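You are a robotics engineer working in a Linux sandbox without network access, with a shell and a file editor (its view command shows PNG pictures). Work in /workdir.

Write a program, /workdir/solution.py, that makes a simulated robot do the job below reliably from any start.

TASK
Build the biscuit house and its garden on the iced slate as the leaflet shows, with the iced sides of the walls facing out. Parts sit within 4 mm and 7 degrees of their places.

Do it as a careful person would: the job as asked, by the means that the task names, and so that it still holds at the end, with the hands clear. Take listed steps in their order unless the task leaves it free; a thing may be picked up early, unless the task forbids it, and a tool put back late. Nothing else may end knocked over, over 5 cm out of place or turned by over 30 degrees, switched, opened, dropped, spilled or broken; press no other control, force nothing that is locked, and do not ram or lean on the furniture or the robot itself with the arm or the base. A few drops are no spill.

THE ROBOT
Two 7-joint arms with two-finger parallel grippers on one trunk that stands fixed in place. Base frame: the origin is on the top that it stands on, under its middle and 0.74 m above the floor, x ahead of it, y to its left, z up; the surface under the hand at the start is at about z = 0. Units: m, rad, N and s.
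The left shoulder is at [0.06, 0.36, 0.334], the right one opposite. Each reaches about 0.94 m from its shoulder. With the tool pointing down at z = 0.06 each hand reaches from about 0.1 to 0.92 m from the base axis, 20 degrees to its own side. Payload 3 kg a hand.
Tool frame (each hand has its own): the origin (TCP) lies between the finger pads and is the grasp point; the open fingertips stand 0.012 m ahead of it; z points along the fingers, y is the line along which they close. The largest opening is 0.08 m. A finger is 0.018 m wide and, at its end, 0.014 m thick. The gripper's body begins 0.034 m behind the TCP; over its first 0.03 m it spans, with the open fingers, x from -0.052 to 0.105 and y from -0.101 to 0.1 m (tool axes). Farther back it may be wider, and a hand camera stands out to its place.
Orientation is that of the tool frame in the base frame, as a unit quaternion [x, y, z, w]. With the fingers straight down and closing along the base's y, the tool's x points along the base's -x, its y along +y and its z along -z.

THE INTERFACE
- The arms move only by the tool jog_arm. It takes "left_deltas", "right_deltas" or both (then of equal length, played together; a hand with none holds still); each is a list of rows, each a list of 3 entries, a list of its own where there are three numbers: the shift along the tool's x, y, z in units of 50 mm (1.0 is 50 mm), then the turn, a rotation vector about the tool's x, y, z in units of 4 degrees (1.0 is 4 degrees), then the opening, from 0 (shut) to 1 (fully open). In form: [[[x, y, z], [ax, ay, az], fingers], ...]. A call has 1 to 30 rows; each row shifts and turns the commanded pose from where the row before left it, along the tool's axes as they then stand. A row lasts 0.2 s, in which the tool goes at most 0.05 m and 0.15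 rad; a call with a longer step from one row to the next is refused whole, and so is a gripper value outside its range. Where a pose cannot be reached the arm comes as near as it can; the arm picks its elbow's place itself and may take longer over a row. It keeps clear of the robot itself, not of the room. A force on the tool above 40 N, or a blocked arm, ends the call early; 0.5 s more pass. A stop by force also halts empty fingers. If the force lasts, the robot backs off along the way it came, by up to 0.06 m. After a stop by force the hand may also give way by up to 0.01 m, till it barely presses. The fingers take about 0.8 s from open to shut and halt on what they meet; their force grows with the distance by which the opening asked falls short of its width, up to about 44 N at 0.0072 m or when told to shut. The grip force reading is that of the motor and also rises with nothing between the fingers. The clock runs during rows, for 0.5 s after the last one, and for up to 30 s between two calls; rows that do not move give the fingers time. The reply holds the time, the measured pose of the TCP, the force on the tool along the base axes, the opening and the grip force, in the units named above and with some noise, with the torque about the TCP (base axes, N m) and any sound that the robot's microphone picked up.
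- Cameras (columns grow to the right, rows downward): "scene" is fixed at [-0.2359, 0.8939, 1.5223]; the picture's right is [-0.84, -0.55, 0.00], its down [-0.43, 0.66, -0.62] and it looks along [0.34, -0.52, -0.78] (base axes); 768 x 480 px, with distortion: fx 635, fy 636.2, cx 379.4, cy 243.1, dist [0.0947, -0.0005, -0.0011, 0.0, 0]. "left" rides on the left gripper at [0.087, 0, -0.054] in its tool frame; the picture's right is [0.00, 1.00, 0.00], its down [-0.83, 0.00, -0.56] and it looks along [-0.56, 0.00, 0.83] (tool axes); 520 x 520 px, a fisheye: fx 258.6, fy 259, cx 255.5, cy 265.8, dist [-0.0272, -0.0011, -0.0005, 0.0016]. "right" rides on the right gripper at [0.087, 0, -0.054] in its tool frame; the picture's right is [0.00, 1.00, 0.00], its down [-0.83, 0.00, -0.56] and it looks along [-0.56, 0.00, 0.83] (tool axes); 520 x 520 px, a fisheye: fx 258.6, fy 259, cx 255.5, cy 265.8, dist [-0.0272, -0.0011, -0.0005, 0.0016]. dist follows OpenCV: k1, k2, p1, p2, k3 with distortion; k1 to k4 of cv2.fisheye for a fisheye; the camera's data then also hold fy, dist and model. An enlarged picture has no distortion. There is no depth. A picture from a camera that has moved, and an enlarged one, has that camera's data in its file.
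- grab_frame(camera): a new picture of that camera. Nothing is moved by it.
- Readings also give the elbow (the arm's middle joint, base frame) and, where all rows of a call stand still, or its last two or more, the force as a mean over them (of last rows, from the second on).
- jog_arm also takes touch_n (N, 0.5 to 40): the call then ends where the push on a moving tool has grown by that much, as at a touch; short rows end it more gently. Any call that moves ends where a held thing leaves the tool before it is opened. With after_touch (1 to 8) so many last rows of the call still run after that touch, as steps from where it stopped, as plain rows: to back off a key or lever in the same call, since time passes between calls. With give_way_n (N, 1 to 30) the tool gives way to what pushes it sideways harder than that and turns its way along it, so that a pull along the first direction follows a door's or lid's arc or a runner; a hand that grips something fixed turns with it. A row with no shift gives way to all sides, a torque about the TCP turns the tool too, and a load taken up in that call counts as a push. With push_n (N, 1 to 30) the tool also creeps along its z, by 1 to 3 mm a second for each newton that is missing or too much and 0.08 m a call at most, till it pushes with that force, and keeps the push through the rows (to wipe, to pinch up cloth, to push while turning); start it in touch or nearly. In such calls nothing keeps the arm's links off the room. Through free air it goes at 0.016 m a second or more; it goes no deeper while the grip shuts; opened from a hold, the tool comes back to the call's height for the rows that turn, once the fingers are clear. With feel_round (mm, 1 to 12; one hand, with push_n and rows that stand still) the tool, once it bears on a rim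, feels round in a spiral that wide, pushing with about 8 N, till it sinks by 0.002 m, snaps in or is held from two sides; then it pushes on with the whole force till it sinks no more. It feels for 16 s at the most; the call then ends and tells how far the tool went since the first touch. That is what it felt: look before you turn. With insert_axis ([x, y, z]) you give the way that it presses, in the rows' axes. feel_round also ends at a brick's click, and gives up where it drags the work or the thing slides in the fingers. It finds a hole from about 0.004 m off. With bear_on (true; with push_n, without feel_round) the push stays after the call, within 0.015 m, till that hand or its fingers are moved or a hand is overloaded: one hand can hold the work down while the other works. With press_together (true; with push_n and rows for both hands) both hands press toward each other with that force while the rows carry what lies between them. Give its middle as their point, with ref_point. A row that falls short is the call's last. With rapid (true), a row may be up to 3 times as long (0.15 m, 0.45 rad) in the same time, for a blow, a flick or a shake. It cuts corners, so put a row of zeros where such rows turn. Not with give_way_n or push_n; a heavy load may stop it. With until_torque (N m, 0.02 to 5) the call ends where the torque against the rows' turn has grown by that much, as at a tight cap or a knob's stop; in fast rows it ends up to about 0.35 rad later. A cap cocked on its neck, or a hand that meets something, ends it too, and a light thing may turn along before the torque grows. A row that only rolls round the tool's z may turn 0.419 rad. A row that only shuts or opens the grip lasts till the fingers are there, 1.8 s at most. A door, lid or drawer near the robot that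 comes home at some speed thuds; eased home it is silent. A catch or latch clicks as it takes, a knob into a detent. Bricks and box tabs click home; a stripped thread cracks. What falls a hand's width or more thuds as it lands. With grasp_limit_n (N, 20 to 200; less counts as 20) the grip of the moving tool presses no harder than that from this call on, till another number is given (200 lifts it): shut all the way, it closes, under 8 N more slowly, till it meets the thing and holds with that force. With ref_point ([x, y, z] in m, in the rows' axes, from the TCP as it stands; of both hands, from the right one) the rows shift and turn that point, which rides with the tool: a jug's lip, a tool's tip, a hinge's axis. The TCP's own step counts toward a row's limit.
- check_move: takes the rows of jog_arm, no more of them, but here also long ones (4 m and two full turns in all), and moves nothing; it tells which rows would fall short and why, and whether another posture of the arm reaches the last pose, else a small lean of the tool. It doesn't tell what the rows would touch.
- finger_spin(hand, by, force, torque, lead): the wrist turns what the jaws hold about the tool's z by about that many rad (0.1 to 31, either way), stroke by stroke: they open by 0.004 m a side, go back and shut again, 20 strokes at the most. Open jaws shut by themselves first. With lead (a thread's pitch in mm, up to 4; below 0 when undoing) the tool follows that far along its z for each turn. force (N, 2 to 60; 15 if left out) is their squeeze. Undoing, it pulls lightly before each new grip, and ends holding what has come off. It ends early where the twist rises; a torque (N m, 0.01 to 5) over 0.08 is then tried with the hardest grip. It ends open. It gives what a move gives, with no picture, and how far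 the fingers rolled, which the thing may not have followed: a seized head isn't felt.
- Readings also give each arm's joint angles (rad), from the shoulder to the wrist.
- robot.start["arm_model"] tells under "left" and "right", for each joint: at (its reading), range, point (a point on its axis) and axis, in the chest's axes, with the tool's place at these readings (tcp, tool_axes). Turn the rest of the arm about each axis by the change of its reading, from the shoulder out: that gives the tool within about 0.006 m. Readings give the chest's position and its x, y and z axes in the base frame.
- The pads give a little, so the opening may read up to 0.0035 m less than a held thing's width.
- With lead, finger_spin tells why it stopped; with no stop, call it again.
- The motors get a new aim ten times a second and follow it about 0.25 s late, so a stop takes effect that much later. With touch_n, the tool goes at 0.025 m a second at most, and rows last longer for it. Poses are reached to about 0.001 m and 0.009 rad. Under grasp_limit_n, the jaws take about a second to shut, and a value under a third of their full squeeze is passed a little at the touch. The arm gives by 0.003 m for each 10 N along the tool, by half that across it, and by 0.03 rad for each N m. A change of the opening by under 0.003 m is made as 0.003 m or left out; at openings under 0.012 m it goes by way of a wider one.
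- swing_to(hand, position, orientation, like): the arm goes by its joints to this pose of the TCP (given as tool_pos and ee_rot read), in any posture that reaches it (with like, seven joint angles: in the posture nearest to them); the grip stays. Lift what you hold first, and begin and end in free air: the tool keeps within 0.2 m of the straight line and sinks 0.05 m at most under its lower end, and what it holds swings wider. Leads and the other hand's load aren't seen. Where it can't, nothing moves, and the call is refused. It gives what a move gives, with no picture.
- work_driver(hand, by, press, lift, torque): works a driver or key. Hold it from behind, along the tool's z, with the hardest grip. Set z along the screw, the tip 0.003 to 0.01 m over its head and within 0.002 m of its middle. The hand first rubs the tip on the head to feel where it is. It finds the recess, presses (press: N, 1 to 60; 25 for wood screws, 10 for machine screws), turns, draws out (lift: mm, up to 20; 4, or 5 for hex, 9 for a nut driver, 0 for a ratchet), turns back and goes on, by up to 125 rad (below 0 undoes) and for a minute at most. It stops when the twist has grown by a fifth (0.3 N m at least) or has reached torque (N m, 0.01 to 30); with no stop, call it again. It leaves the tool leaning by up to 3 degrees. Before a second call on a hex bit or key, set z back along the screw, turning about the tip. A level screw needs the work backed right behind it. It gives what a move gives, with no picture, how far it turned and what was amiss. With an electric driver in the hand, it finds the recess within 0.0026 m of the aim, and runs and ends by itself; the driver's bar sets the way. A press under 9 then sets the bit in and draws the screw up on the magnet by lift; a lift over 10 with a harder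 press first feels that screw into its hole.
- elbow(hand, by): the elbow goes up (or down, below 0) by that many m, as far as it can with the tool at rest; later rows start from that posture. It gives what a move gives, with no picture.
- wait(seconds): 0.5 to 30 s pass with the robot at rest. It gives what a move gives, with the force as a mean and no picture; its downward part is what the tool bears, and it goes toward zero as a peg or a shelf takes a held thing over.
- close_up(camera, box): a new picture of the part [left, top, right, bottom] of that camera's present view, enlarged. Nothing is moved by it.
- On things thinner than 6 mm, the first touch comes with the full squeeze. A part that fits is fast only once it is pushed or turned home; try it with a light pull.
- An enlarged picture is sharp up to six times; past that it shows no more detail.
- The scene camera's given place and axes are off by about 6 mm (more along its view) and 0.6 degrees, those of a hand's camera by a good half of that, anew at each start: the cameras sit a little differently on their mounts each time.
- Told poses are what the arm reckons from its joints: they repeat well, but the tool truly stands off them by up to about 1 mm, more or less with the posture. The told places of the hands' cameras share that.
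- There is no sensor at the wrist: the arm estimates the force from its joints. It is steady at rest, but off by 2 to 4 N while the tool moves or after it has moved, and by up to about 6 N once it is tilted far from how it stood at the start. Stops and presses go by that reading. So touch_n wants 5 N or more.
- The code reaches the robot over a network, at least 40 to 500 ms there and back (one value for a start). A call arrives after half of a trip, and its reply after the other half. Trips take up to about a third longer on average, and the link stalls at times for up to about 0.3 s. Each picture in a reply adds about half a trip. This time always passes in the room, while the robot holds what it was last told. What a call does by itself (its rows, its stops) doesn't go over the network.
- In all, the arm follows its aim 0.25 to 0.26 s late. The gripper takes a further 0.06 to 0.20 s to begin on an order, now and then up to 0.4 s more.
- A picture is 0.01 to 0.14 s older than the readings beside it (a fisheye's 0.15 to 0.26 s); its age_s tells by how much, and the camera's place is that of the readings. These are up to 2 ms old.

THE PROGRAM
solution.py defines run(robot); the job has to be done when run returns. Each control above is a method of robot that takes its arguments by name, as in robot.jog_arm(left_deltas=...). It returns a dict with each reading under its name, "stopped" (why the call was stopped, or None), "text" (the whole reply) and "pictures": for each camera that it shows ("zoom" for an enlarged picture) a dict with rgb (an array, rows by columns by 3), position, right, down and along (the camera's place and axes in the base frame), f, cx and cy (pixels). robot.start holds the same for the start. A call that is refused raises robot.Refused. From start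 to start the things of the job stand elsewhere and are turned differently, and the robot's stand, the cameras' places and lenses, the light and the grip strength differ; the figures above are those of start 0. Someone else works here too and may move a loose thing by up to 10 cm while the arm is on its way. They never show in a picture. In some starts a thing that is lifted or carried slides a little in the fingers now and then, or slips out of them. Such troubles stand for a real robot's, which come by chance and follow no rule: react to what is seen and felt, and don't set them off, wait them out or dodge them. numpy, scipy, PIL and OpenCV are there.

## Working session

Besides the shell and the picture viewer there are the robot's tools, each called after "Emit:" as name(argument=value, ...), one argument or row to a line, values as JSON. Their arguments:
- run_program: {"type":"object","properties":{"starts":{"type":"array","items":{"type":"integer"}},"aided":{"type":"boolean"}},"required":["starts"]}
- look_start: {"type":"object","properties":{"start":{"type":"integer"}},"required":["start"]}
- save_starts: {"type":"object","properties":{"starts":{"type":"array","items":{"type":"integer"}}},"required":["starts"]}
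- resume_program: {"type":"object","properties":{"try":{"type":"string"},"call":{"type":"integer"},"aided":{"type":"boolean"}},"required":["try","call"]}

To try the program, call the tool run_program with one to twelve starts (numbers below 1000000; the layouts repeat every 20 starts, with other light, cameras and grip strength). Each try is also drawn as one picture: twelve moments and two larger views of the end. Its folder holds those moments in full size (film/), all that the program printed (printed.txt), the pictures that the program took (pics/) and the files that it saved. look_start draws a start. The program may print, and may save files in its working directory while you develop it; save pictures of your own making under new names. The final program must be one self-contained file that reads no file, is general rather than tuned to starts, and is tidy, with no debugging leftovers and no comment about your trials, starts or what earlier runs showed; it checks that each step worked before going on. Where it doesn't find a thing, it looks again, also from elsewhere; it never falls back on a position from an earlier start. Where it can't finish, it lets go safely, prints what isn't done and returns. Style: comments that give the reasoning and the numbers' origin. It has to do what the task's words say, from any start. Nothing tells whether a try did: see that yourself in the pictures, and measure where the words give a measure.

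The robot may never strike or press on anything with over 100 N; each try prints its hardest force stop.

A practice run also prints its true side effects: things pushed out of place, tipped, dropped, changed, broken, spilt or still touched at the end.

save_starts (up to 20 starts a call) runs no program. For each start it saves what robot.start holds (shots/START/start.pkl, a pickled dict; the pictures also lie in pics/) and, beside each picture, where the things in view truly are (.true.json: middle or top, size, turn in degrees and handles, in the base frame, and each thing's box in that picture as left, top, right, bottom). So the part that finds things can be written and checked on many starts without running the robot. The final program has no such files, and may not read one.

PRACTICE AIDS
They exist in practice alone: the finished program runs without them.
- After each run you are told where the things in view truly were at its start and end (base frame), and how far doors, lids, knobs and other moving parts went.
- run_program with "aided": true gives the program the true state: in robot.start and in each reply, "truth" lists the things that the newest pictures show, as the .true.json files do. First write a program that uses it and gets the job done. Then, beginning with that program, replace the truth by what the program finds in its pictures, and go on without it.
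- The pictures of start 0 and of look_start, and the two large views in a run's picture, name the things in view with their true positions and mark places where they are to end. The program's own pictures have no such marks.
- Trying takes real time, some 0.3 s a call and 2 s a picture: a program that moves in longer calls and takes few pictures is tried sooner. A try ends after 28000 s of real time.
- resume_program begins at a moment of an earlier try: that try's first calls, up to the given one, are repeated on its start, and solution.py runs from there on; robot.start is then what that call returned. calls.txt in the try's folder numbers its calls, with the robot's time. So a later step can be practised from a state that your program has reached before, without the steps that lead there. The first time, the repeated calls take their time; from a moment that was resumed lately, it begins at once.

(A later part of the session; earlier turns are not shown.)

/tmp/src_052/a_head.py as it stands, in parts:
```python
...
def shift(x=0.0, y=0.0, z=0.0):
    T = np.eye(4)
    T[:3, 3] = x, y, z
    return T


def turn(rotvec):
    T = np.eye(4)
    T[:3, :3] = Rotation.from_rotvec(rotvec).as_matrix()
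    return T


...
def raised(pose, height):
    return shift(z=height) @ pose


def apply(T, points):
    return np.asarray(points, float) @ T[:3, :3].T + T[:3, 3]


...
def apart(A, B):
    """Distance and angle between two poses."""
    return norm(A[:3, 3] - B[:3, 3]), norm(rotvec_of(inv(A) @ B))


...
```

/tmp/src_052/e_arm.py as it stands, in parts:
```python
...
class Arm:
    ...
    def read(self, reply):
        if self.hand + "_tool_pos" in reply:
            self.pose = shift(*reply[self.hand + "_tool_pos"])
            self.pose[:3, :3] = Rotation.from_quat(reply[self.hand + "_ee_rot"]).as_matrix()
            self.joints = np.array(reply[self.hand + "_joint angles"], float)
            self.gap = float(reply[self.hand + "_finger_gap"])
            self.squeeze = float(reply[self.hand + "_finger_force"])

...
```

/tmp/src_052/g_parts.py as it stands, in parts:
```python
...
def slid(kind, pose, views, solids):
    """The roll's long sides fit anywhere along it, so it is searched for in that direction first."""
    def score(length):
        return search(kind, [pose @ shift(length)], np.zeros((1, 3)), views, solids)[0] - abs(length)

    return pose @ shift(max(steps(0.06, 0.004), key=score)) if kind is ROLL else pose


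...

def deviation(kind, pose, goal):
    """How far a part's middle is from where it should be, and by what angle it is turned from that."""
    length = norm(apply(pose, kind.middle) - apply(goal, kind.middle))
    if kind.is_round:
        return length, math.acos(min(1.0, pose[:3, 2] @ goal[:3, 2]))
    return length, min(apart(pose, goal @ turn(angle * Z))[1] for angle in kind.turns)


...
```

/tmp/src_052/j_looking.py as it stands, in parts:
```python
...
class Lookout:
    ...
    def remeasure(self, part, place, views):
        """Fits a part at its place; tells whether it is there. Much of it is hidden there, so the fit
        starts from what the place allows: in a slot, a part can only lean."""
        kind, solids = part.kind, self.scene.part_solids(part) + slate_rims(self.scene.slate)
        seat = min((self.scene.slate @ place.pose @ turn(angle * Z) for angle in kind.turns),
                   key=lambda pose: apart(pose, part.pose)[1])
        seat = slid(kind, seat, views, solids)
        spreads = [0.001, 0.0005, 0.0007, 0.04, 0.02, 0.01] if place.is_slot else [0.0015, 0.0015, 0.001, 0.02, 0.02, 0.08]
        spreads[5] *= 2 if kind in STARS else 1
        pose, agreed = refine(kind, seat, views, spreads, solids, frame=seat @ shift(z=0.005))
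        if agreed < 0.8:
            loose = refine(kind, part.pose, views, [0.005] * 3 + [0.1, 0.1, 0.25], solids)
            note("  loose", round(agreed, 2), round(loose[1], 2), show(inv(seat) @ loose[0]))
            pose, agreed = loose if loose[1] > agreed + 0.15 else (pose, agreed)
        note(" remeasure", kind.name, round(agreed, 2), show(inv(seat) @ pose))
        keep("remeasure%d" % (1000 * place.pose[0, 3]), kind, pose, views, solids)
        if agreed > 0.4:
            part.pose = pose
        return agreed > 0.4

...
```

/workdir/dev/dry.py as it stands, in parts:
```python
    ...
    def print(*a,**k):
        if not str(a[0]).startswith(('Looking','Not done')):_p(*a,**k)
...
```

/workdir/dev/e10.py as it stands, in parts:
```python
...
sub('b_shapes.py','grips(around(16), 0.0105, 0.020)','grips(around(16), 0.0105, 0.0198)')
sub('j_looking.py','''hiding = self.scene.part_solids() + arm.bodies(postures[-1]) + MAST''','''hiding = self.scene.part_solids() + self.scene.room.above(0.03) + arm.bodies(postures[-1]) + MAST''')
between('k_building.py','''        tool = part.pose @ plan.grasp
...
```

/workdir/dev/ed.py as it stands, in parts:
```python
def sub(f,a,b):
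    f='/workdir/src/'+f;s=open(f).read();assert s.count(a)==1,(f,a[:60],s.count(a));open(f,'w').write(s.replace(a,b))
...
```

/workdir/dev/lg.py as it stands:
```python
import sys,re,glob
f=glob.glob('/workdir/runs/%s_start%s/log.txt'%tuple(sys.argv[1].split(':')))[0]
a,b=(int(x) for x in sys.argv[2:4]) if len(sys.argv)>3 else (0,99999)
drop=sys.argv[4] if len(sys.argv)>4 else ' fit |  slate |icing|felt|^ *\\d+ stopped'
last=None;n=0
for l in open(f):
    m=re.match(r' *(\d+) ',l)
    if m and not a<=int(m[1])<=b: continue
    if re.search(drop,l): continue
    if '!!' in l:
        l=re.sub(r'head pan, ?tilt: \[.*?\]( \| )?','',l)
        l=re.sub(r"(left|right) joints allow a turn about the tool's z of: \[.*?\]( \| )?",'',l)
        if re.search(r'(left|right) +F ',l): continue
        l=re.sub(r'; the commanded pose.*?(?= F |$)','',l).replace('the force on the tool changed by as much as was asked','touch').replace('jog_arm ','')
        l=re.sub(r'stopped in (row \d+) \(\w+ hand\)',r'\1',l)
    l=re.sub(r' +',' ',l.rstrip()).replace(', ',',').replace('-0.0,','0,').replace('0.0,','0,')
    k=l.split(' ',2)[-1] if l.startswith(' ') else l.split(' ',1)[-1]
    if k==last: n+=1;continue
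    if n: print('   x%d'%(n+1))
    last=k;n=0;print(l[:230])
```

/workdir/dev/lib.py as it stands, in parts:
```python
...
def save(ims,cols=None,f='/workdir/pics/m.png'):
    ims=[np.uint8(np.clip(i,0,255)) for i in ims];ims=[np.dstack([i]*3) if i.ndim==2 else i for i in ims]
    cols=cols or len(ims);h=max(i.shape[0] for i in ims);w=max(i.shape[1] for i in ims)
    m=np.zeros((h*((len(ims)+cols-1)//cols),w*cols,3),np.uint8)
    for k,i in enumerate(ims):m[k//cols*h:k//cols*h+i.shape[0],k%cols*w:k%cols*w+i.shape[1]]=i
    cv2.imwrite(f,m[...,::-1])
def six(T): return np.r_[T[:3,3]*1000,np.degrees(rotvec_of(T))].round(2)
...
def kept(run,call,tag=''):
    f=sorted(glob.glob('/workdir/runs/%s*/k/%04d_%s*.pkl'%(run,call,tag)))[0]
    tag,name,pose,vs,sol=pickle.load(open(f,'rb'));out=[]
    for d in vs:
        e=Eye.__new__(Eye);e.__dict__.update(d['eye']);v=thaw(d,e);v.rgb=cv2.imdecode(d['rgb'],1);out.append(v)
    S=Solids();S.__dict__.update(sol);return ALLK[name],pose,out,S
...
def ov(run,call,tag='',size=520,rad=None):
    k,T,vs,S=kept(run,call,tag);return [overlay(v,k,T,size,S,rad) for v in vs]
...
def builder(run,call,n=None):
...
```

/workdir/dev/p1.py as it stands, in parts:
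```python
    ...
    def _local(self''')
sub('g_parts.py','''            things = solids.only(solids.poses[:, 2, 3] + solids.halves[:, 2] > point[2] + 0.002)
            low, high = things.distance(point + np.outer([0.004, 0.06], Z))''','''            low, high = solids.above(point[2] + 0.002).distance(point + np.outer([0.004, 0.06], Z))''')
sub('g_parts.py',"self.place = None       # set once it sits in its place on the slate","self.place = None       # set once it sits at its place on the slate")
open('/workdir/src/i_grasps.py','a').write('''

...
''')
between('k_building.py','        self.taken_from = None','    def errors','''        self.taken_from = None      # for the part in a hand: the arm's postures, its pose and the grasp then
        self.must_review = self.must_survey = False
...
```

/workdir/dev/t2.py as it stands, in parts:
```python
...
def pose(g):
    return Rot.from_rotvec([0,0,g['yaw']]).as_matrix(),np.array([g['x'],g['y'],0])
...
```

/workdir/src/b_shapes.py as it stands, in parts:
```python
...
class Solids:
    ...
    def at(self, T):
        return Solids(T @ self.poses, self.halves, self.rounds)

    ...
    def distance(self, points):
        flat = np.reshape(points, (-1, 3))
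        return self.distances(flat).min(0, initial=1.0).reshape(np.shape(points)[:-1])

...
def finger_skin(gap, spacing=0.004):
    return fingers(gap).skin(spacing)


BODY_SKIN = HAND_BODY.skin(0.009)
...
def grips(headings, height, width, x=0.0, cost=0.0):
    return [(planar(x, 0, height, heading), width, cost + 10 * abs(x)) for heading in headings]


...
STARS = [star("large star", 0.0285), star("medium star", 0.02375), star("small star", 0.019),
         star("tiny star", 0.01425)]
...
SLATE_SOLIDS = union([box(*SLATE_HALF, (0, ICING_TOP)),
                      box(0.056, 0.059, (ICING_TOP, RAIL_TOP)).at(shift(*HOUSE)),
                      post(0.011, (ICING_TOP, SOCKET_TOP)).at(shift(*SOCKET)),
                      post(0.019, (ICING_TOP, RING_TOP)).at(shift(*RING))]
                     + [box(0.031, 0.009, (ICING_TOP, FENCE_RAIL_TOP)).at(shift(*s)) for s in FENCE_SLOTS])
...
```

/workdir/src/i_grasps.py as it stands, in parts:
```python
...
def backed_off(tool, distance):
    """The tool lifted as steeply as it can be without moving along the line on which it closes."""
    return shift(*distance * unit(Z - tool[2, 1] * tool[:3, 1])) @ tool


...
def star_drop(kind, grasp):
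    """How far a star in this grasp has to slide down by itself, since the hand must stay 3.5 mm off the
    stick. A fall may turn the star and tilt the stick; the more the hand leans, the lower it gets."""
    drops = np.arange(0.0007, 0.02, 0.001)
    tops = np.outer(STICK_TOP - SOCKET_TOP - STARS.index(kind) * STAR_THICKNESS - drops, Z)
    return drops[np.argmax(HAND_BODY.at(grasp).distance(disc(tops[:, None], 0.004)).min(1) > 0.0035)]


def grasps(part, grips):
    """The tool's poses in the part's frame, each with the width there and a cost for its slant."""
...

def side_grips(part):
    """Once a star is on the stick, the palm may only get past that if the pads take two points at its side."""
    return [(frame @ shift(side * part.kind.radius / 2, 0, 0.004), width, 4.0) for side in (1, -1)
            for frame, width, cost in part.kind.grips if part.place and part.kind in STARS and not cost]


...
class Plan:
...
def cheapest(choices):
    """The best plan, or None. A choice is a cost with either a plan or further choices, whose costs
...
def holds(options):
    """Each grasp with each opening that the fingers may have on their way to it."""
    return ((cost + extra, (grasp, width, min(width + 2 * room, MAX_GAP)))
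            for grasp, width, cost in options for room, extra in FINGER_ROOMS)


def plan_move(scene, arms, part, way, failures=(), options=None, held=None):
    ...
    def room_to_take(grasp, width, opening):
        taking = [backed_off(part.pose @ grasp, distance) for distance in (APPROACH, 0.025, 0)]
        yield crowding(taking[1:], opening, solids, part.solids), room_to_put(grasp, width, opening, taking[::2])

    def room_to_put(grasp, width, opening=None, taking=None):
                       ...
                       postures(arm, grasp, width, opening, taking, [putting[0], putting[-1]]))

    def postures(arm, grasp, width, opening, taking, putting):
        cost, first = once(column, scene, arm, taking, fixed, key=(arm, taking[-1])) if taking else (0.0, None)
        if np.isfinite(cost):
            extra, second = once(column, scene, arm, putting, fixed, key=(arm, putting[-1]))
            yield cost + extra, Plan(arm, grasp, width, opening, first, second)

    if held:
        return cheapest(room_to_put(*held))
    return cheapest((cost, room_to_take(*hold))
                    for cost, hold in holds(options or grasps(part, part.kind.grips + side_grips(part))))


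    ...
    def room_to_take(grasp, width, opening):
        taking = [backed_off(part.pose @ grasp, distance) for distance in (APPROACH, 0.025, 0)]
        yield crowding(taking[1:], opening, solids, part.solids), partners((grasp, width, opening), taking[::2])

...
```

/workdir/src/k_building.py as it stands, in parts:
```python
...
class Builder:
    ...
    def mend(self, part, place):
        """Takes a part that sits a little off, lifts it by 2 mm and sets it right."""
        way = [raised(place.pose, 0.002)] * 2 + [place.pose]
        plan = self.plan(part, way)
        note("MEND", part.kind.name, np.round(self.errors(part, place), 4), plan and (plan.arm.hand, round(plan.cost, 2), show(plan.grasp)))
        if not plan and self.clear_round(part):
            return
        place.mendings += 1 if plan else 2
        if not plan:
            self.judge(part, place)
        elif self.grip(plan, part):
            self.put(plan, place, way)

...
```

```bash
cd /workdir && export OMP_NUM_THREADS=1; python dev/lg.py 052:171 889 100000 'pinch|slate|exact|fallen|loose|icing|fit |remeasure (door|round|roof)|JUDGE|held' | cut -c1-170 | head -50; awk '$1>=868 && $1<=900' runs/052_start171/trace.txt | cut -c1-75 | grep -v "close_up\|grab\|wait"; cat > /tmp/v.py <<'E'
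exec(open('/workdir/dev/lib.py').read())
R='052_start171'
ims=ov(R,870,'confirm',400,.12)+ov(R,878,'gauge',400,.14)+ov(R,883,'gauge',400,.14)+ov(R,889,'gauge',400,.14)+ov(R,482,'gauge',400,.05)[:1]
save(ims,4)
E
python /tmp/v.py
```

```text
 889 stick 0.31 [-2.2 -1.3 67. ]
 890 !! left row 12: touch F [-0.6,0.2,0.8] gap 0.0303
 890 stopped left stopped in row 12 (left hand): the force on the tool changed by as much as was asked; the commanded pose now lies on the row's line,as far along as the 
 891 !! left left hand out of reach,approached as far as the arm can: row 2 (row 2: joint 7 at its end (1 is at the shoulder); short by 0.001 m and 0.052 rad) F [-1.0,1.1
 896 seated small star [-0.4 -0.3 1.0 -0.4 0.0 -0.6]
 902 stick 0.63 [-1. -1.4 66.7]
 902 remeasure small star 0.45 [-1.3 0.4 -0.7 0.4 0.1 1.9]
 902 == FILL tiny star clock 1868.0 real 2514
 902 PLAN tiny star right 2.76 [0.9 1.5 16.9 76.4 -132.3 20.5]
 907 confirm tiny star 0.83 1.0 [-0.8 -0.8 -0.1 0.2 -0.4 1.2]
 911 grip 0.0214 0.0246525 [0.4 -0.1 -0.6 0.1 0.2 0.0]
 922 watcher True [206.5 174.2 139.2 0.0 0.0 0.0]
 929 stick 0.57 [-1.2 -1.4 65. ]
 937 seated tiny star [0.8 0.7 -0.3 0.6 0.3 0.5]
 943 stick 0.82 [-0.5 -0.2 64.4]
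 943 remeasure tiny star 0.92 [0.2 0.3 -1.5 -0.2 -0.2 -0.6]
 962 remeasure wafer roll 0.93 [1.5 -0.3 -0.3 -0.1 1.1 -1.0]
 962 stick 0.94 [ 0.1 -0.7 64.7]
 962 remeasure large star 0.96 [0.3 -1.2 -0.7 -0.1 -0.1 10.6]
 962 remeasure medium star 0.38 [0.9 0.5 0.3 -0.1 0.3 4.2]
 962 remeasure small star 0.53 [-0.5 -0.4 -0.4 -0.0 0.4 1.3]
 962 remeasure tiny star 0.7 [0.5 0.2 -1.3 -0.1 -0.2 -1.6]
 994 == FILL door gable clock 2041.1 real 2729
 994 MEND door gable [0.006 0.1419] None
1008 stick 0.97 [-0. -0.7 64.7]
1008 remeasure large star 0.96 [0.3 -1.2 -0.7 -0.2 -0.1 10.7]
1008 remeasure medium star 0.37 [0.8 0.6 0.1 0.1 0.2 4.6]
1008 remeasure small star 0.53 [-0.6 -0.4 -0.4 0.1 0.5 1.3]
1008 remeasure tiny star 0.68 [0.5 0.2 -1.2 -0.1 -0.2 -1.8]
1008 == FILL roof clock 2080.6 real 2764
1008 SHOVE roof right 1.91 [-0.026 0.015 0. ] [396.1 -54.2 131.5 146.4 80.1 33.7] 0.08
1011 confirm roof 0.32 0.6 [-1.4 0.3 -0.7 0.3 0.8 0.0]
1031 stick 0.97 [ 0. -0.8 64.7]
1031 remeasure large star 0.89 [0.6 -1.2 -0.6 -0.4 0.4 10.8]
1031 remeasure medium star 0.39 [0.9 0.3 -0.5 -0.0 -0.2 5.7]
1031 remeasure small star 0.59 [-2.0 1.0 1.1 0.1 0.4 -0.5]
1031 remeasure tiny star 0.79 [0.4 0.3 -1.4 -0.1 -0.1 -1.4]
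1063 == FILL roof clock 2214.2 real 3005
1063 PLAN roof right 0.61 [-0.0 0.0 20.5 180.0 -0.0 -0.0]
1084 confirm roof 0.6 0.99 [1.5 -0.0 1.8 0.2 -0.4 -0.1]
1087 grip 0.0173 0.0172 [-0.1 0.5 -0.6 -0.0 -0.2 -0.2]
1091 watcher True [183.5 67.1 108.8 0.0 0.0 0.0]
1102 seated roof [-0.3 0.3 0.3 -0.3 0.1 0.0]
1107 == FILL roof clock 2317.6 real 3112
1107 PLAN roof left 0.53 [0.9 -0.9 22.4 -63.5 -153.3 -8.4]
1121 confirm roof 0.67 0.97 [0.0 -0.1 1.9 -0.1 0.9 -0.0]
1125 grip 0.017 0.0172 [0.1 -0.5 0.0 -0.0 -0.0 0.1]
1131 refused it found no way there; nothing moved right [-0.492 -0.798 -0.009 2.599 -0.003 1.3 -0.002] [ 0.3397 -1.5279 -0.1013 2.6836 0.2168 1.3643 0.2892] [-0.005 0.614
1133 refused it found no way there; nothing moved right [-0.079 -1.166 -0.054 2.642 0.108 1.33 0.14 ] [ 0.3397 -1.5279 -0.1013 2.6836 0.2168 1.3643 0.2892] [-0.005 0.614 
1136 watcher True [-159.1 0.9 260.9 0.0 0.0 0.0]
868 1802.3 2348 swing_to left [192.6 -23.1 239.6 -40.8 -165.2 -3.9] [ 1.025
869 1804.0 2349 jog_arm left [192.9 -22.7 123.8 -40.9 -165.5 -3.4] [1.012 0
871 1806.1 2352 jog_arm left [193.0 -23.5 88.9 -42.9 -164.8 -3.8] [1.011 0.
872 1807.3 2353 jog_arm left [192.8 -23.1 88.8 -42.9 -164.8 -3.9] [1.011 0.
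873 1809.5 2355 jog_arm left [193.4 -22.5 64.2 -42.9 -164.8 -3.9] [1.011 0.
874 1811.6 2359 jog_arm left [193.4 -22.4 64.3 -42.9 -164.8 -3.9] [1.011 0.
875 1816.8 2375 swing_to right [386.9 -23.1 164.6 175.2 -0.4 -40.3] [-0.415
879 1826.7 2403 jog_arm left [192.8 -21.7 65.4 56.3 -160.8 4.4] [1.073 0.21
880 1833.6 2421 jog_arm left [191.3 -21.2 67.5 138.8 -104.4 11.5] [ 2.388  
881 1834.9 2424 jog_arm left [192.0 -17.4 63.5 140.2 -103.5 10.5] [ 2.447  
884 1838.5 2437 jog_arm left [191.8 -16.4 63.1 141.1 -102.8 9.8] [ 2.529  0
887 1843.8 2455 jog_arm left [192.4 -17.8 63.7 142.5 -99.3 11.5] [ 2.606  0
890 1849.8 2474 jog_arm left [193.6 -16.8 63.5 144.1 -95.5 12.1] [ 2.595  0
891 1851.1 2478 jog_arm left [193.0 -17.8 63.6 144.5 -93.2 13.3] [ 2.405  0
892 1853.9 2487 jog_arm left [193.9 -19.8 64.3 152.8 -77.8 17.3] [ 1.049  0
893 1856.0 2493 jog_arm left [193.0 -21.6 66.1 162.8 -64.3 15.6] [ 0.925  0
894 1858.9 2497 jog_arm left [191.4 -21.4 66.6 166.5 -57.7 14.7] [ 0.963  0
897 1862.6 2505 jog_arm left [191.2 -21.6 65.8 166.8 -56.8 15.4] [ 0.991  0
898 1864.5 2508 jog_arm left [191.2 -21.6 65.8 166.9 -57.0 15.4] [ 0.991  0
899 1866.7 2510 jog_arm left [191.2 -21.8 90.3 166.9 -57.0 15.4] [ 0.897  0
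900 1868.0 2511 jog_arm left [191.4 -21.8 125.0 166.9 -57.0 15.6] [ 0.778  
```

View /workdir/pics/m.png

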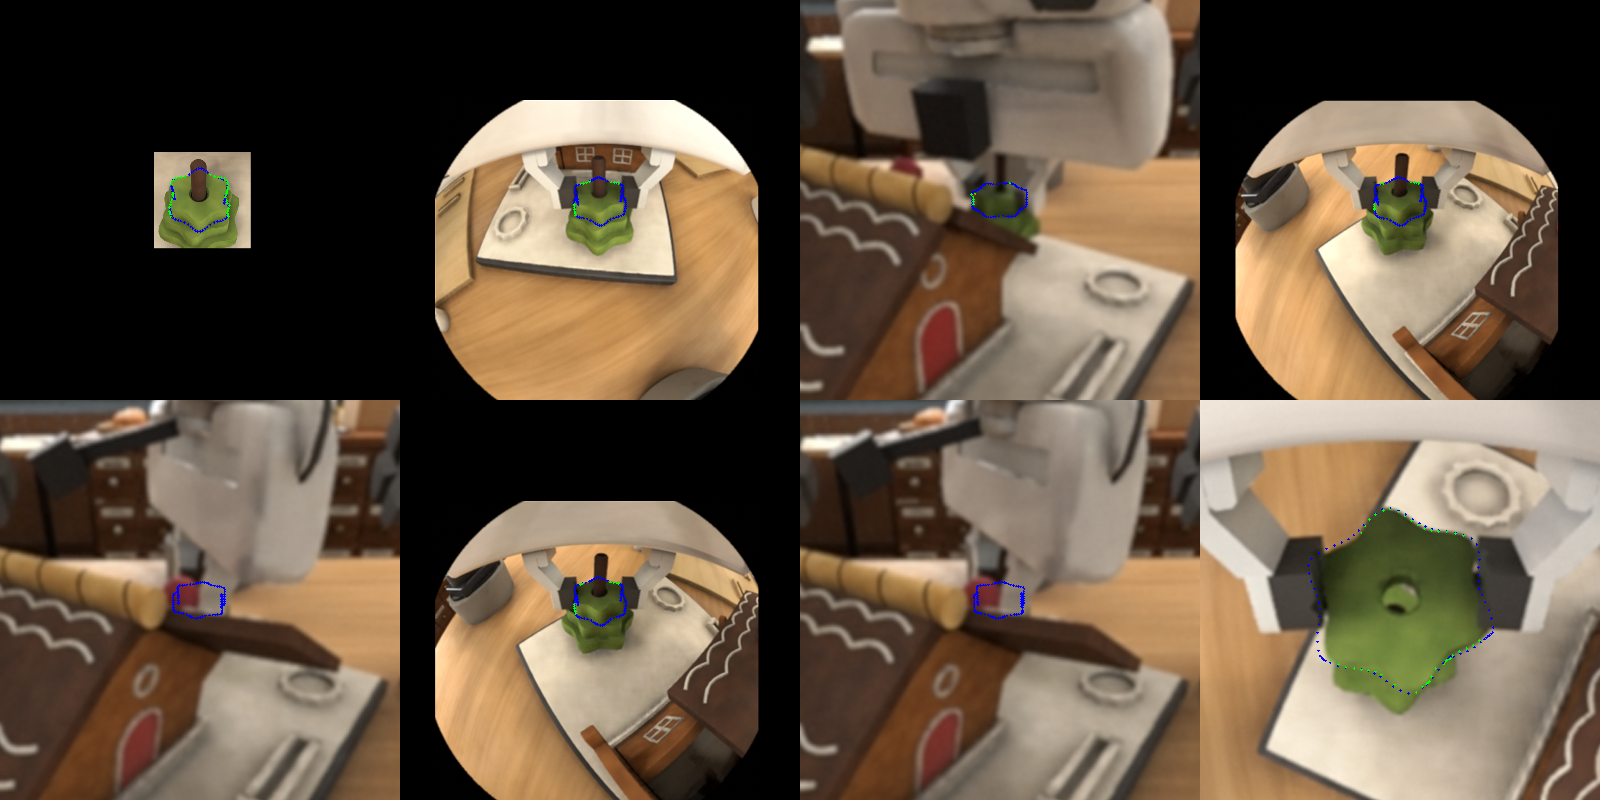

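```bash
cd /workdir && export OMP_NUM_THREADS=1; cat > /tmp/e.py <<'E'
exec(open('/workdir/dev/ed.py').read())
sub('i_grasps.py','''def side_grips(part):
    """Once a star is on the stick, the palm may only get past that if the pads take two points at its side."""
    return [(frame @ shift(side * part.kind.radius / 2, 0, 0.004), width, 4.0) for side in (1, -1)
            for frame, width, cost in part.kind.grips if part.place and part.kind in STARS and not cost]
''','''def seated_grips(kind):
    """Once a star is on the stick, the palm may only get past that if the pads take two points at its side."""
    return kind.grips + [(frame @ shift(side * kind.radius / 2, 0, 0.004), width, 4.0) for side in (1, -1)
                         for frame, width, cost in kind.grips if kind in STARS and not cost]
''')
sub('i_grasps.py','''    if held:
        return cheapest(room_to_put(*held))
    return cheapest((cost, room_to_take(*hold))
                    for cost, hold in holds(options or grasps(part, part.kind.grips + side_grips(part))))''','''    return cheapest(room_to_put(*held) if held else
                    ((cost, room_to_take(*hold)) for cost, hold in holds(options or grasps(part, part.kind.grips))))''')
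sub('g_parts.py','''def deviation(kind, pose, goal):''','''def nearest_turn(kind, pose, goal):
    """Of the poses in which a part looks as it does at the goal, the one that is turned least from this pose."""
    return min((goal @ turn(angle * Z) for angle in kind.turns), key=lambda other: apart(pose, other)[1])


def deviation(kind, pose, goal):''')
sub('g_parts.py','''    return length, min(apart(pose, goal @ turn(angle * Z))[1] for angle in kind.turns)''','''    return length, apart(pose, nearest_turn(kind, pose, goal))[1]''')
sub('j_looking.py','''        seat = min((self.scene.slate @ place.pose @ turn(angle * Z) for angle in kind.turns),
                   key=lambda pose: apart(pose, part.pose)[1])
        seat = slid(kind, seat, views, solids)
''','''        seat = slid(kind, nearest_turn(kind, part.pose, self.scene.slate @ place.pose), views, solids)
''')
sub('k_building.py','''        way = [raised(place.pose, 0.002)] * 2 + [place.pose]
        plan = self.plan(part, way)
''','''        seat = nearest_turn(part.kind, inv(self.scene.slate) @ part.pose, place.pose)
        way = [raised(seat, 0.002)] * 2 + [seat]
        plan = self.plan(part, way, options=grasps(part, seated_grips(part.kind)))
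''')
E
python /tmp/e.py; cat > /tmp/v.py <<'E'
exec(open('/workdir/dev/lib.py').read())
for R in sorted(glob.glob('/workdir/runs/04[89]_*')+glob.glob('/workdir/runs/052_*')):
    R=R.split('/')[-1]
    for m in re.finditer(r'(\d+) TROUBLE the (.*) has shifted',open('/workdir/runs/%s/log.txt'%R).read()):
        c=int(m[1]);b,P=builder(R,c-1);s=b.scene
        c=max(int(f.split('/')[-1][:4]) for f in glob.glob('/workdir/runs/%s/k/*gauge*'%R) if int(f.split('/')[-1][:4])<=c)
        k,T,vs,S=kept(R,c,'gauge');tool=vs[0].tool;g=inv(T)@tool
        pl=min((p for p in P if p.kind is k),key=lambda p:norm((s.slate@p.pose-T)[:2,3]))
        end=raised(pl.pose,star_drop(k,g)) if k in STARS else pl.way[-1]
        t=nearest_turn(k,T,s.slate@end)@g;t=backed_off(t,.002);gap=k.grips[0][1]-(.004 if k in STARS else 0)+.002
        things=[(p.kind.name,p.solids) for p in s.parts if p.kind is not k or p.place]+[('room',s.room),('slate',SLATE_SOLIDS.at(s.slate))]
        out=[min((round(1000*x.distance(apply(t,sk)).min(),1),n) for n,x in things) for sk in (finger_skin(round(gap,3)),BODY_SKIN)]
        print(R,c,k.name,six(g).round(0),[(float(a),n) for a,n in out])
E
python /tmp/v.py; sed -n 84,118p src/b_shapes.py
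```

```text
048_start142 511 small star [   5.   -1.   14.  -20. -141.   -5.] [(2.6, 'medium star'), (0.1, 'roof')]
048_start146 476 large star [  -3.   -2.   16. -133.  -76.  -48.] [(11.3, 'slate'), (1.5, 'chocolate stick')]
048_start150 795 fence [ -0.  -0.  34. -99. 142.   7.] [(15.8, 'slate'), (1.7, 'roof')]
049_start156 573 tiny star [   3.    4.   18.   48. -135.   21.] [(6.3, 'small star'), (30.9, 'chocolate stick')]
052_start164 840 fence [  -1.   -7.   18. -102. -101.  -41.] [(-1.6, 'slate'), (28.8, 'fence')]
052_start170 731 fence [ -1.  -0.  33. -99. 142.   6.] [(15.0, 'slate'), (2.2, 'roof')]
052_start171 482 medium star [   4.   -1.   17.  -10. -141.   -2.] [(5.5, 'large star'), (1.9, 'roof')]
052_start171 508 medium star [   4.   -0.   17.  -11. -139.   -3.] [(5.3, 'large star'), (0.4, 'roof')]
052_start171 587 medium star [   4.   -1.   17.   -8. -142.   -2.] [(5.3, 'large star'), (2.5, 'roof')]
052_start171 614 medium star [   5.   -0.   16.   -9. -139.   -3.] [(4.9, 'large star'), (1.4, 'roof')]
052_start179 491 large star [ -3.   6.  19. 133. -94.  37.] [(16.9, 'slate'), (1.9, 'room')]
052_start179 511 large star [ -2.   5.  19. 132. -93.  37.] [(16.9, 'slate'), (1.4, 'room')]
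def union(solids):
    return sum(solids, Solids())


# The hand in its tool frame, measured on one hand with the other's camera. It lies within the
# robot's data (body from 0.034 behind the TCP, x -0.052 to 0.105, y +-0.101).
PALM = box(0.024, 0.101, (-0.034, -0.055)) + box(0.031, 0.102, (-0.055, -0.100))
HAND_BODY = union([
    PALM,
    box((-0.053, -0.024), 0.019, (-0.042, -0.084)),                             # box on its back
    box((0.074, 0.110), 0.016, (-0.046, -0.084)),                               # camera
    box((0.030, 0.075), 0.010, (-0.066, -0.100)),                               # camera stalk
    box(0.046, 0.095, (-0.100, -0.150))])                                       # flange
PAD_MIDDLE, PAD_END = 0.0035, 0.012     # the pads run from -0.005 to 0.012 along the tool
MAX_GAP = 0.08


def fingers(gap):
    """Both fingers: a pad 16 mm thick, then a shank that slants outwards."""
    steps = [(0.009, 0.0, 0.016, (-0.005, PAD_END)), (0.010, 0.008, 0.022, (-0.014, -0.005)),
             (0.011, 0.011, 0.027, (-0.034, -0.014))]
    return union(box(x, (side * (gap / 2 + a), side * (gap / 2 + b)), z)
                 for side in (1, -1) for x, a, b, z in steps)


@functools.cache
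def finger_skin(gap, spacing=0.004):
    return fingers(gap).skin(spacing)


BODY_SKIN = HAND_BODY.skin(0.009)
COARSE_BODY_SKIN = HAND_BODY.skin(0.035)


# ---------------------------------------------------------------- the parts
```

```bash
cd /workdir && python dev/lg.py 052:169 0 100000 'pinch|slate|exact|fallen|loose|icing|fit |remeasure|JUDGE|held|watcher' | cut -c1-210 | grep -A60 "PLAN chocolate" | head -64; echo; python dev/lg.py 052:172 0 100000 'slate|exact|fallen|loose|icing|fit |remeasure (door|wall)|JUDGE|watcher' | cut -c1-170 | head -90
```

```text
 626 PLAN chocolate stick right 0.23 [0.5 0.3 62.9 44.1 -164.5 3.9]
 633 confirm chocolate stick 0.81 1.0 [-0.4 0.1 -0.1 -0.1 -0.1 -0.5]
 636 grip 0.0078 0.008 [-0.2 0.4 0.3 -0.1 -0.0 0.2]
 639 SLIP at swing_to right [308.6 -18.5 240.8 39.7 -166.6 4.3] other [340.7 513.6 403.0 -44.0 172.4 1.1] clock 1105.1
 639 TROUBLE the chocolate stick slipped out of the fingers
 690 == FILL chocolate stick clock 1185.3 real 1338
 690 STAGE chocolate stick left 3.98 [0.31 0.28 0.01] [12.0 -0.0 58.7 -147.4 0.0 103.2]
 695 confirm chocolate stick 0.66 0.84 [0.4 0.4 -1.3 0.3 -0.2 0.0]
 698 grip 0.0067 0.008 [-0.2 0.0 -0.9 0.1 -0.2 0.3]
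 700 SET DOWN chocolate stick
 713 == FILL chocolate stick clock 1268.5 real 1459
 713 SHOVE chocolate stick left 1.74 [0.058 0.016 0. ] [255.7 248.3 38.0 -66.1 -123.4 -14.9] 0.08
 717 confirm chocolate stick 0.82 0.98 [-3.3 3.0 -1.1 2.9 3.4 0.7]
 770 == FILL chocolate stick clock 1387.5 real 1685
 770 SHOVE chocolate stick left 2.16 [ 0.016 -0.058 0. ] [298.0 371.3 43.9 12.3 -146.2 -20.5] 0.08
 773 confirm chocolate stick 0.78 0.9 [1.3 -0.7 1.9 -0.1 -1.1 0.6]
 825 == FILL chocolate stick clock 1505.6 real 1834
 825 SHOVE chocolate stick left 1.22 [ 0.029 -0.008 0. ] [310.1 282.3 29.0 -19.6 -148.9 -5.3] 0.0
 828 confirm chocolate stick 0.83 0.98 [-1.6 1.0 0.4 1.0 2.5 -0.2]
 881 == FILL chocolate stick clock 1622.7 real 1983
 881 == FILL chocolate stick clock 1622.7 real 1986
 881 PLAN chocolate stick right 5.44 [12.0 -0.0 60.4 -163.1 0.0 76.1]
 886 !! right right hand out of reach,approached as far as the arm can: row 4 (row 4: joint 7 at its end (1 is at the shoulder); short by 0.007 m and 0.122 rad) F [-0.1,-2.6,0.9] gap 0.0181
 887 !! right right hand out of reach,approached as far as the arm can: row 5 (row 5: joint 7 at its end (1 is at the shoulder); short by 0.003 m and 0.052 rad) F [-0.5,-0.5,1.7] gap 0.0181
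 888 !! right right hand out of reach,approached as far as the arm can: row 3 (row 3: joint 7 at its end (1 is at the shoulder); short by 0.004 m and 0.052 rad) F [-0.6,-1.6,2.3] gap 0.0181
 889 TROUBLE the way to the chocolate stick is blocked
 941 == FILL chocolate stick clock 1737.0 real 2096
 941 == FILL chocolate stick clock 1737.0 real 2099
 941 PLAN chocolate stick right 5.81 [13.0 -0.0 60.2 -163.1 0.0 76.1]
 946 !! right right hand out of reach,approached as far as the arm can: row 4 (row 4: joint 7 at its end (1 is at the shoulder); short by 0.007 m and 0.14 rad) F [-0.6,-2.2,1.4] gap 0.0181
 947 !! right right hand out of reach,approached as far as the arm can: row 6 (row 6: joint 7 at its end (1 is at the shoulder); short by 0.004 m and 0.052 rad) F [-1.4,-1.0,2.0] gap 0.0181
 949 TROUBLE the way to the chocolate stick is blocked
1001 == FILL chocolate stick clock 1856.2 real 2216
1001 == FILL chocolate stick clock 1856.2 real 2219
1001 PLAN chocolate stick right 5.89 [12.8 0.0 60.1 -163.1 0.0 76.1]
1006 !! right right hand out of reach,approached as far as the arm can: row 4 (row 4: joint 7 at its end (1 is at the shoulder); short by 0.006 m and 0.122 rad) F [-0.1,-1.5,2.4] gap 0.0185
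1009 TROUBLE the way to the chocolate stick is blocked
1010 CAP
1010 END real 2253 cpu 326 MB 470

 0 cwd /workdir/runs/052_start172 layout 12
 28 calibrated left [0.92 1. 0.81] [ 0.2666 -0.0461 0. ] 178.14
 56 calibrated right [0.97 1. 0.98] [ 0.2667 -0.0466 -0.0001] 178.09
 56 == FILL round window gable clock 80.9 real 204
 56 PLAN round window gable left 0.15 [-0.0 0.0 81.5 0.0 180.0 -0.0]
 59 confirm round window gable 0.61 0.81 [-0.3 -0.0 0.5 0.2 -0.2 -0.2]
 62 pinch 0 0.0056 21.9
 62 grip 0.0056 0.006 [-0.2 0.3 -0.0 -0.2 -0.0 0.0]
 64 SLIP at jog_arm left [453.7 282.1 179.5 126.7 127.6 -0.2] other [374.4 -404.8 289.6 -115.5 137.9 -0.2] clock 117.7
 64 TROUBLE the round window gable slipped out of the fingers
 151 == FILL round window gable clock 280.3 real 402
 151 == FILL door gable clock 280.3 real 408
 151 PLAN door gable right 0.41 [-0.0 -0.0 81.5 -180.0 0.0 0.0]
 158 confirm door gable 0.74 0.9 [0.5 -1.0 0.1 -1.0 0.5 0.3]
 163 pinch 0 0.006 23.4
 163 grip 0.006 0.006 [0.2 -0.3 0.0 0.1 -0.2 0.0]
 171 held [(529,0.98),(108,0.94),(185,0.92)] [-0.6,-0.1,-1.0,0.2,0.1,-0.1,-1.0,-0.3,1.5,0.1,0.1,0,0,-0.0]
 175 held [(478,0.93),(107,0.97),(188,0.91)] [-0.3,-0.8,-0.4,0.1,0.2,0,-0.2,0,-0.4,0,0,0,0,-0.0]
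 182 held [(409,0.94),(99,0.95),(123,0.98)] [-0.2,-0.8,-0.5,0.1,0.2,0,-0.1,0,0.5,0,0,0,0,-0.0]
 182 seated door gable [-0.3 -0.1 -0.4 0.1 -0.0 0.2]
 187 == FILL round window gable clock 339.9 real 484
 187 STAGE snowman right 0.25 [0.27 0.14 0.01] [-0.0 0.0 38.5 -0.0 180.0 -0.0]
 194 confirm snowman 0.73 1.0 [0.6 -0.7 0.0 -0.3 -1.1 2.1]
 197 pinch 0 0.0192 17.1
 197 grip 0.0192 0.02 [0.2 -0.0 -0.3 0.0 -0.2 0.1]
 199 SET DOWN snowman
 209 == FILL round window gable clock 413.1 real 582
 209 SHOVE round window gable right 2.28 [-0.042 0.042 0. ] [484.6 201.2 52.4 68.7 -155.6 36.3] 0.08
 213 confirm round window gable 0.04 0.21 [-1.4 4.7 0.3 6.1 -1.2 -3.3]
 213 TROUBLE the round window gable is no longer where it was seen
 271 == FILL round window gable clock 557.7 real 764
 271 PLAN round window gable left 0.36 [-57.8 8.0 27.3 16.6 118.8 -118.8]
 275 confirm round window gable 0.75 0.97 [0.5 1.0 0.1 1.2 -0.0 -0.2]
 280 pinch 0 0.0524 18.4
 280 grip 0.0524 0.05666127425323225 [0.8 0.1 -0.0 0.1 -0.4 -0.1]
 280 OFFER round window gable left 0.36 [-57.8 8.0 27.3 16.6 118.8 -118.8] [57.6 -0.0 48.7 -179.3 0.0 15.7]
 282 SLIP at jog_arm left [429.3 351.0 118.7 142.5 109.9 -0.4] other [374.6 -404.6 290.0 115.9 -137.7 0.2] clock 581.6
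 282 TROUBLE the round window gable slipped out of the fingers
 337 == FILL round window gable clock 675.6 real 892
 337 PLAN round window gable left 2.43 [-58.9 8.9 28.1 0.8 115.7 -106.2]
 341 confirm round window gable 0.73 0.97 [5.9 4.4 3.2 5.9 0.2 1.3]
 341 == FILL round window gable clock 689.9 real 915
 341 PLAN round window gable right 0.67 [57.3 9.0 27.4 90.2 17.9 -7.0]
 347 confirm round window gable 0.72 0.91 [-10.7 -0.1 -0.9 1.3 -0.6 -3.5]
 347 == FILL round window gable clock 710.6 real 941
 347 PLAN round window gable left 0.66 [-58.6 9.9 27.0 0.9 109.9 -114.0]
 353 confirm round window gable 0.33 0.53 [8.0 2.2 1.6 -0.7 1.7 4.3]
 353 == FILL round window gable clock 732.8 real 968
 353 PLAN round window gable right 0.87 [57.3 9.0 27.4 90.2 17.9 -7.0]
 359 confirm round window gable 0.73 0.9 [-8.1 1.8 -1.8 0.7 -1.6 -4.4]
 359 == FILL round window gable clock 755.0 real 997
 359 PLAN round window gable left 0.64 [-58.6 9.9 27.0 0.9 109.9 -114.0]
 365 confirm round window gable 0.46 0.61 [9.8 1.3 0.7 -1.3 0.3 4.1]
 365 == FILL round window gable clock 777.9 real 1044
 365 PLAN round window gable right 1.14 [57.3 9.0 27.4 90.2 17.9 -7.0]
 371 confirm round window gable 0.75 0.92 [-9.7 2.4 -0.5 1.3 -0.3 -4.0]
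 371 == FILL round window gable clock 800.2 real 1079
 371 PLAN round window gable left 0.67 [-58.6 9.9 27.0 0.9 109.9 -114.0]
 377 confirm round window gable 0.66 0.84 [9.9 1.7 0.5 -1.1 0.4 3.4]
 377 == FILL round window gable clock 821.7 real 1102
 377 PLAN round window gable right 0.67 [57.3 9.0 27.4 90.2 17.9 -7.0]
 383 confirm round window gable 0.72 0.9 [-9.9 -0.2 -0.7 1.1 -0.5 -3.4]
 383 == FILL round window gable clock 842.6 real 1132
 383 PLAN round window gable left 0.66 [-58.6 9.9 27.0 0.9 109.9 -114.0]
 389 confirm round window gable 0.28 0.5 [7.5 2.5 1.7 -0.6 2.0 4.4]
 389 == FILL round window gable clock 864.4 real 1171
 389 PLAN round window gable right 0.81 [57.8 8.0 27.3 89.4 12.5 -12.5]
 395 confirm round window gable 0.74 0.93 [-6.8 2.2 -0.9 0.4 -1.9 -3.9]
 395 == FILL round window gable clock 885.7 real 1200
 395 PLAN round window gable left 0.85 [-58.6 9.9 27.0 0.9 109.9 -114.0]
 401 confirm round window gable 0.73 0.96 [10.4 1.7 -0.4 -1.1 0.6 3.2]
 401 == FILL round window gable clock 907.1 real 1222
 401 PLAN round window gable right 1.25 [57.3 11.5 27.4 90.2 17.9 -7.0]
 407 confirm round window gable 0.17 0.38 [-4.9 6.4 1.1 4.0 -3.9 -4.5]
 407 TROUBLE the round window gable is no longer where it was seen
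 465 == FILL round window gable clock 1031.6 real 1370
 465 PLAN round window gable left 1.38 [-58.2 11.5 27.1 88.3 -7.0 17.9]
 469 confirm round window gable 0.49 0.68 [0.5 4.2 2.5 9.1 -1.1 -3.5]
 469 == FILL round window gable clock 1048.8 real 1392
 469 PLAN round window gable left 0.59 [-58.6 9.9 27.0 0.9 109.9 -114.0]
 473 confirm round window gable 0.58 0.79 [5.2 0.5 -0.4 -2.3 1.3 1.8]
 479 pinch 0 0.0498 18.8
 479 grip 0.0498 0.05666127425323225 [0.0 0.5 -0.2 -0.1 0.0 0.4]
 479 OFFER round window gable left 0.59 [-58.6 9.9 27.0 0.9 109.9 -114.0] [57.6 0.0 48.7 -0.0 -170.0 -0.0]
 485 TAKE 0.24 [-58.6 10.1 26.5 1.3 109.8 -113.6] [57.6 0.0 48.7 -0.0 -170.0 -0.0]
 487 offered 0.99 [-0.7 1.5 2.0 -1.2 -0.2 1.2]
 490 offered 1.0 [0.6 1.4 4.1 -1.3 -0.7 1.0]
 492 pinch 0 0.0056 20.4
 492 took 0.0056 [0.4 0.0 -1.0 -0.3 0.2 -0.1]
 503 held [(378,1.0),(156,0.82),(152,0.34)] [0.4,-0.4,-0.3,0,0,0,1.9,0.1,1.2,0.1,-0.7,0.1,0,-0.0]
```

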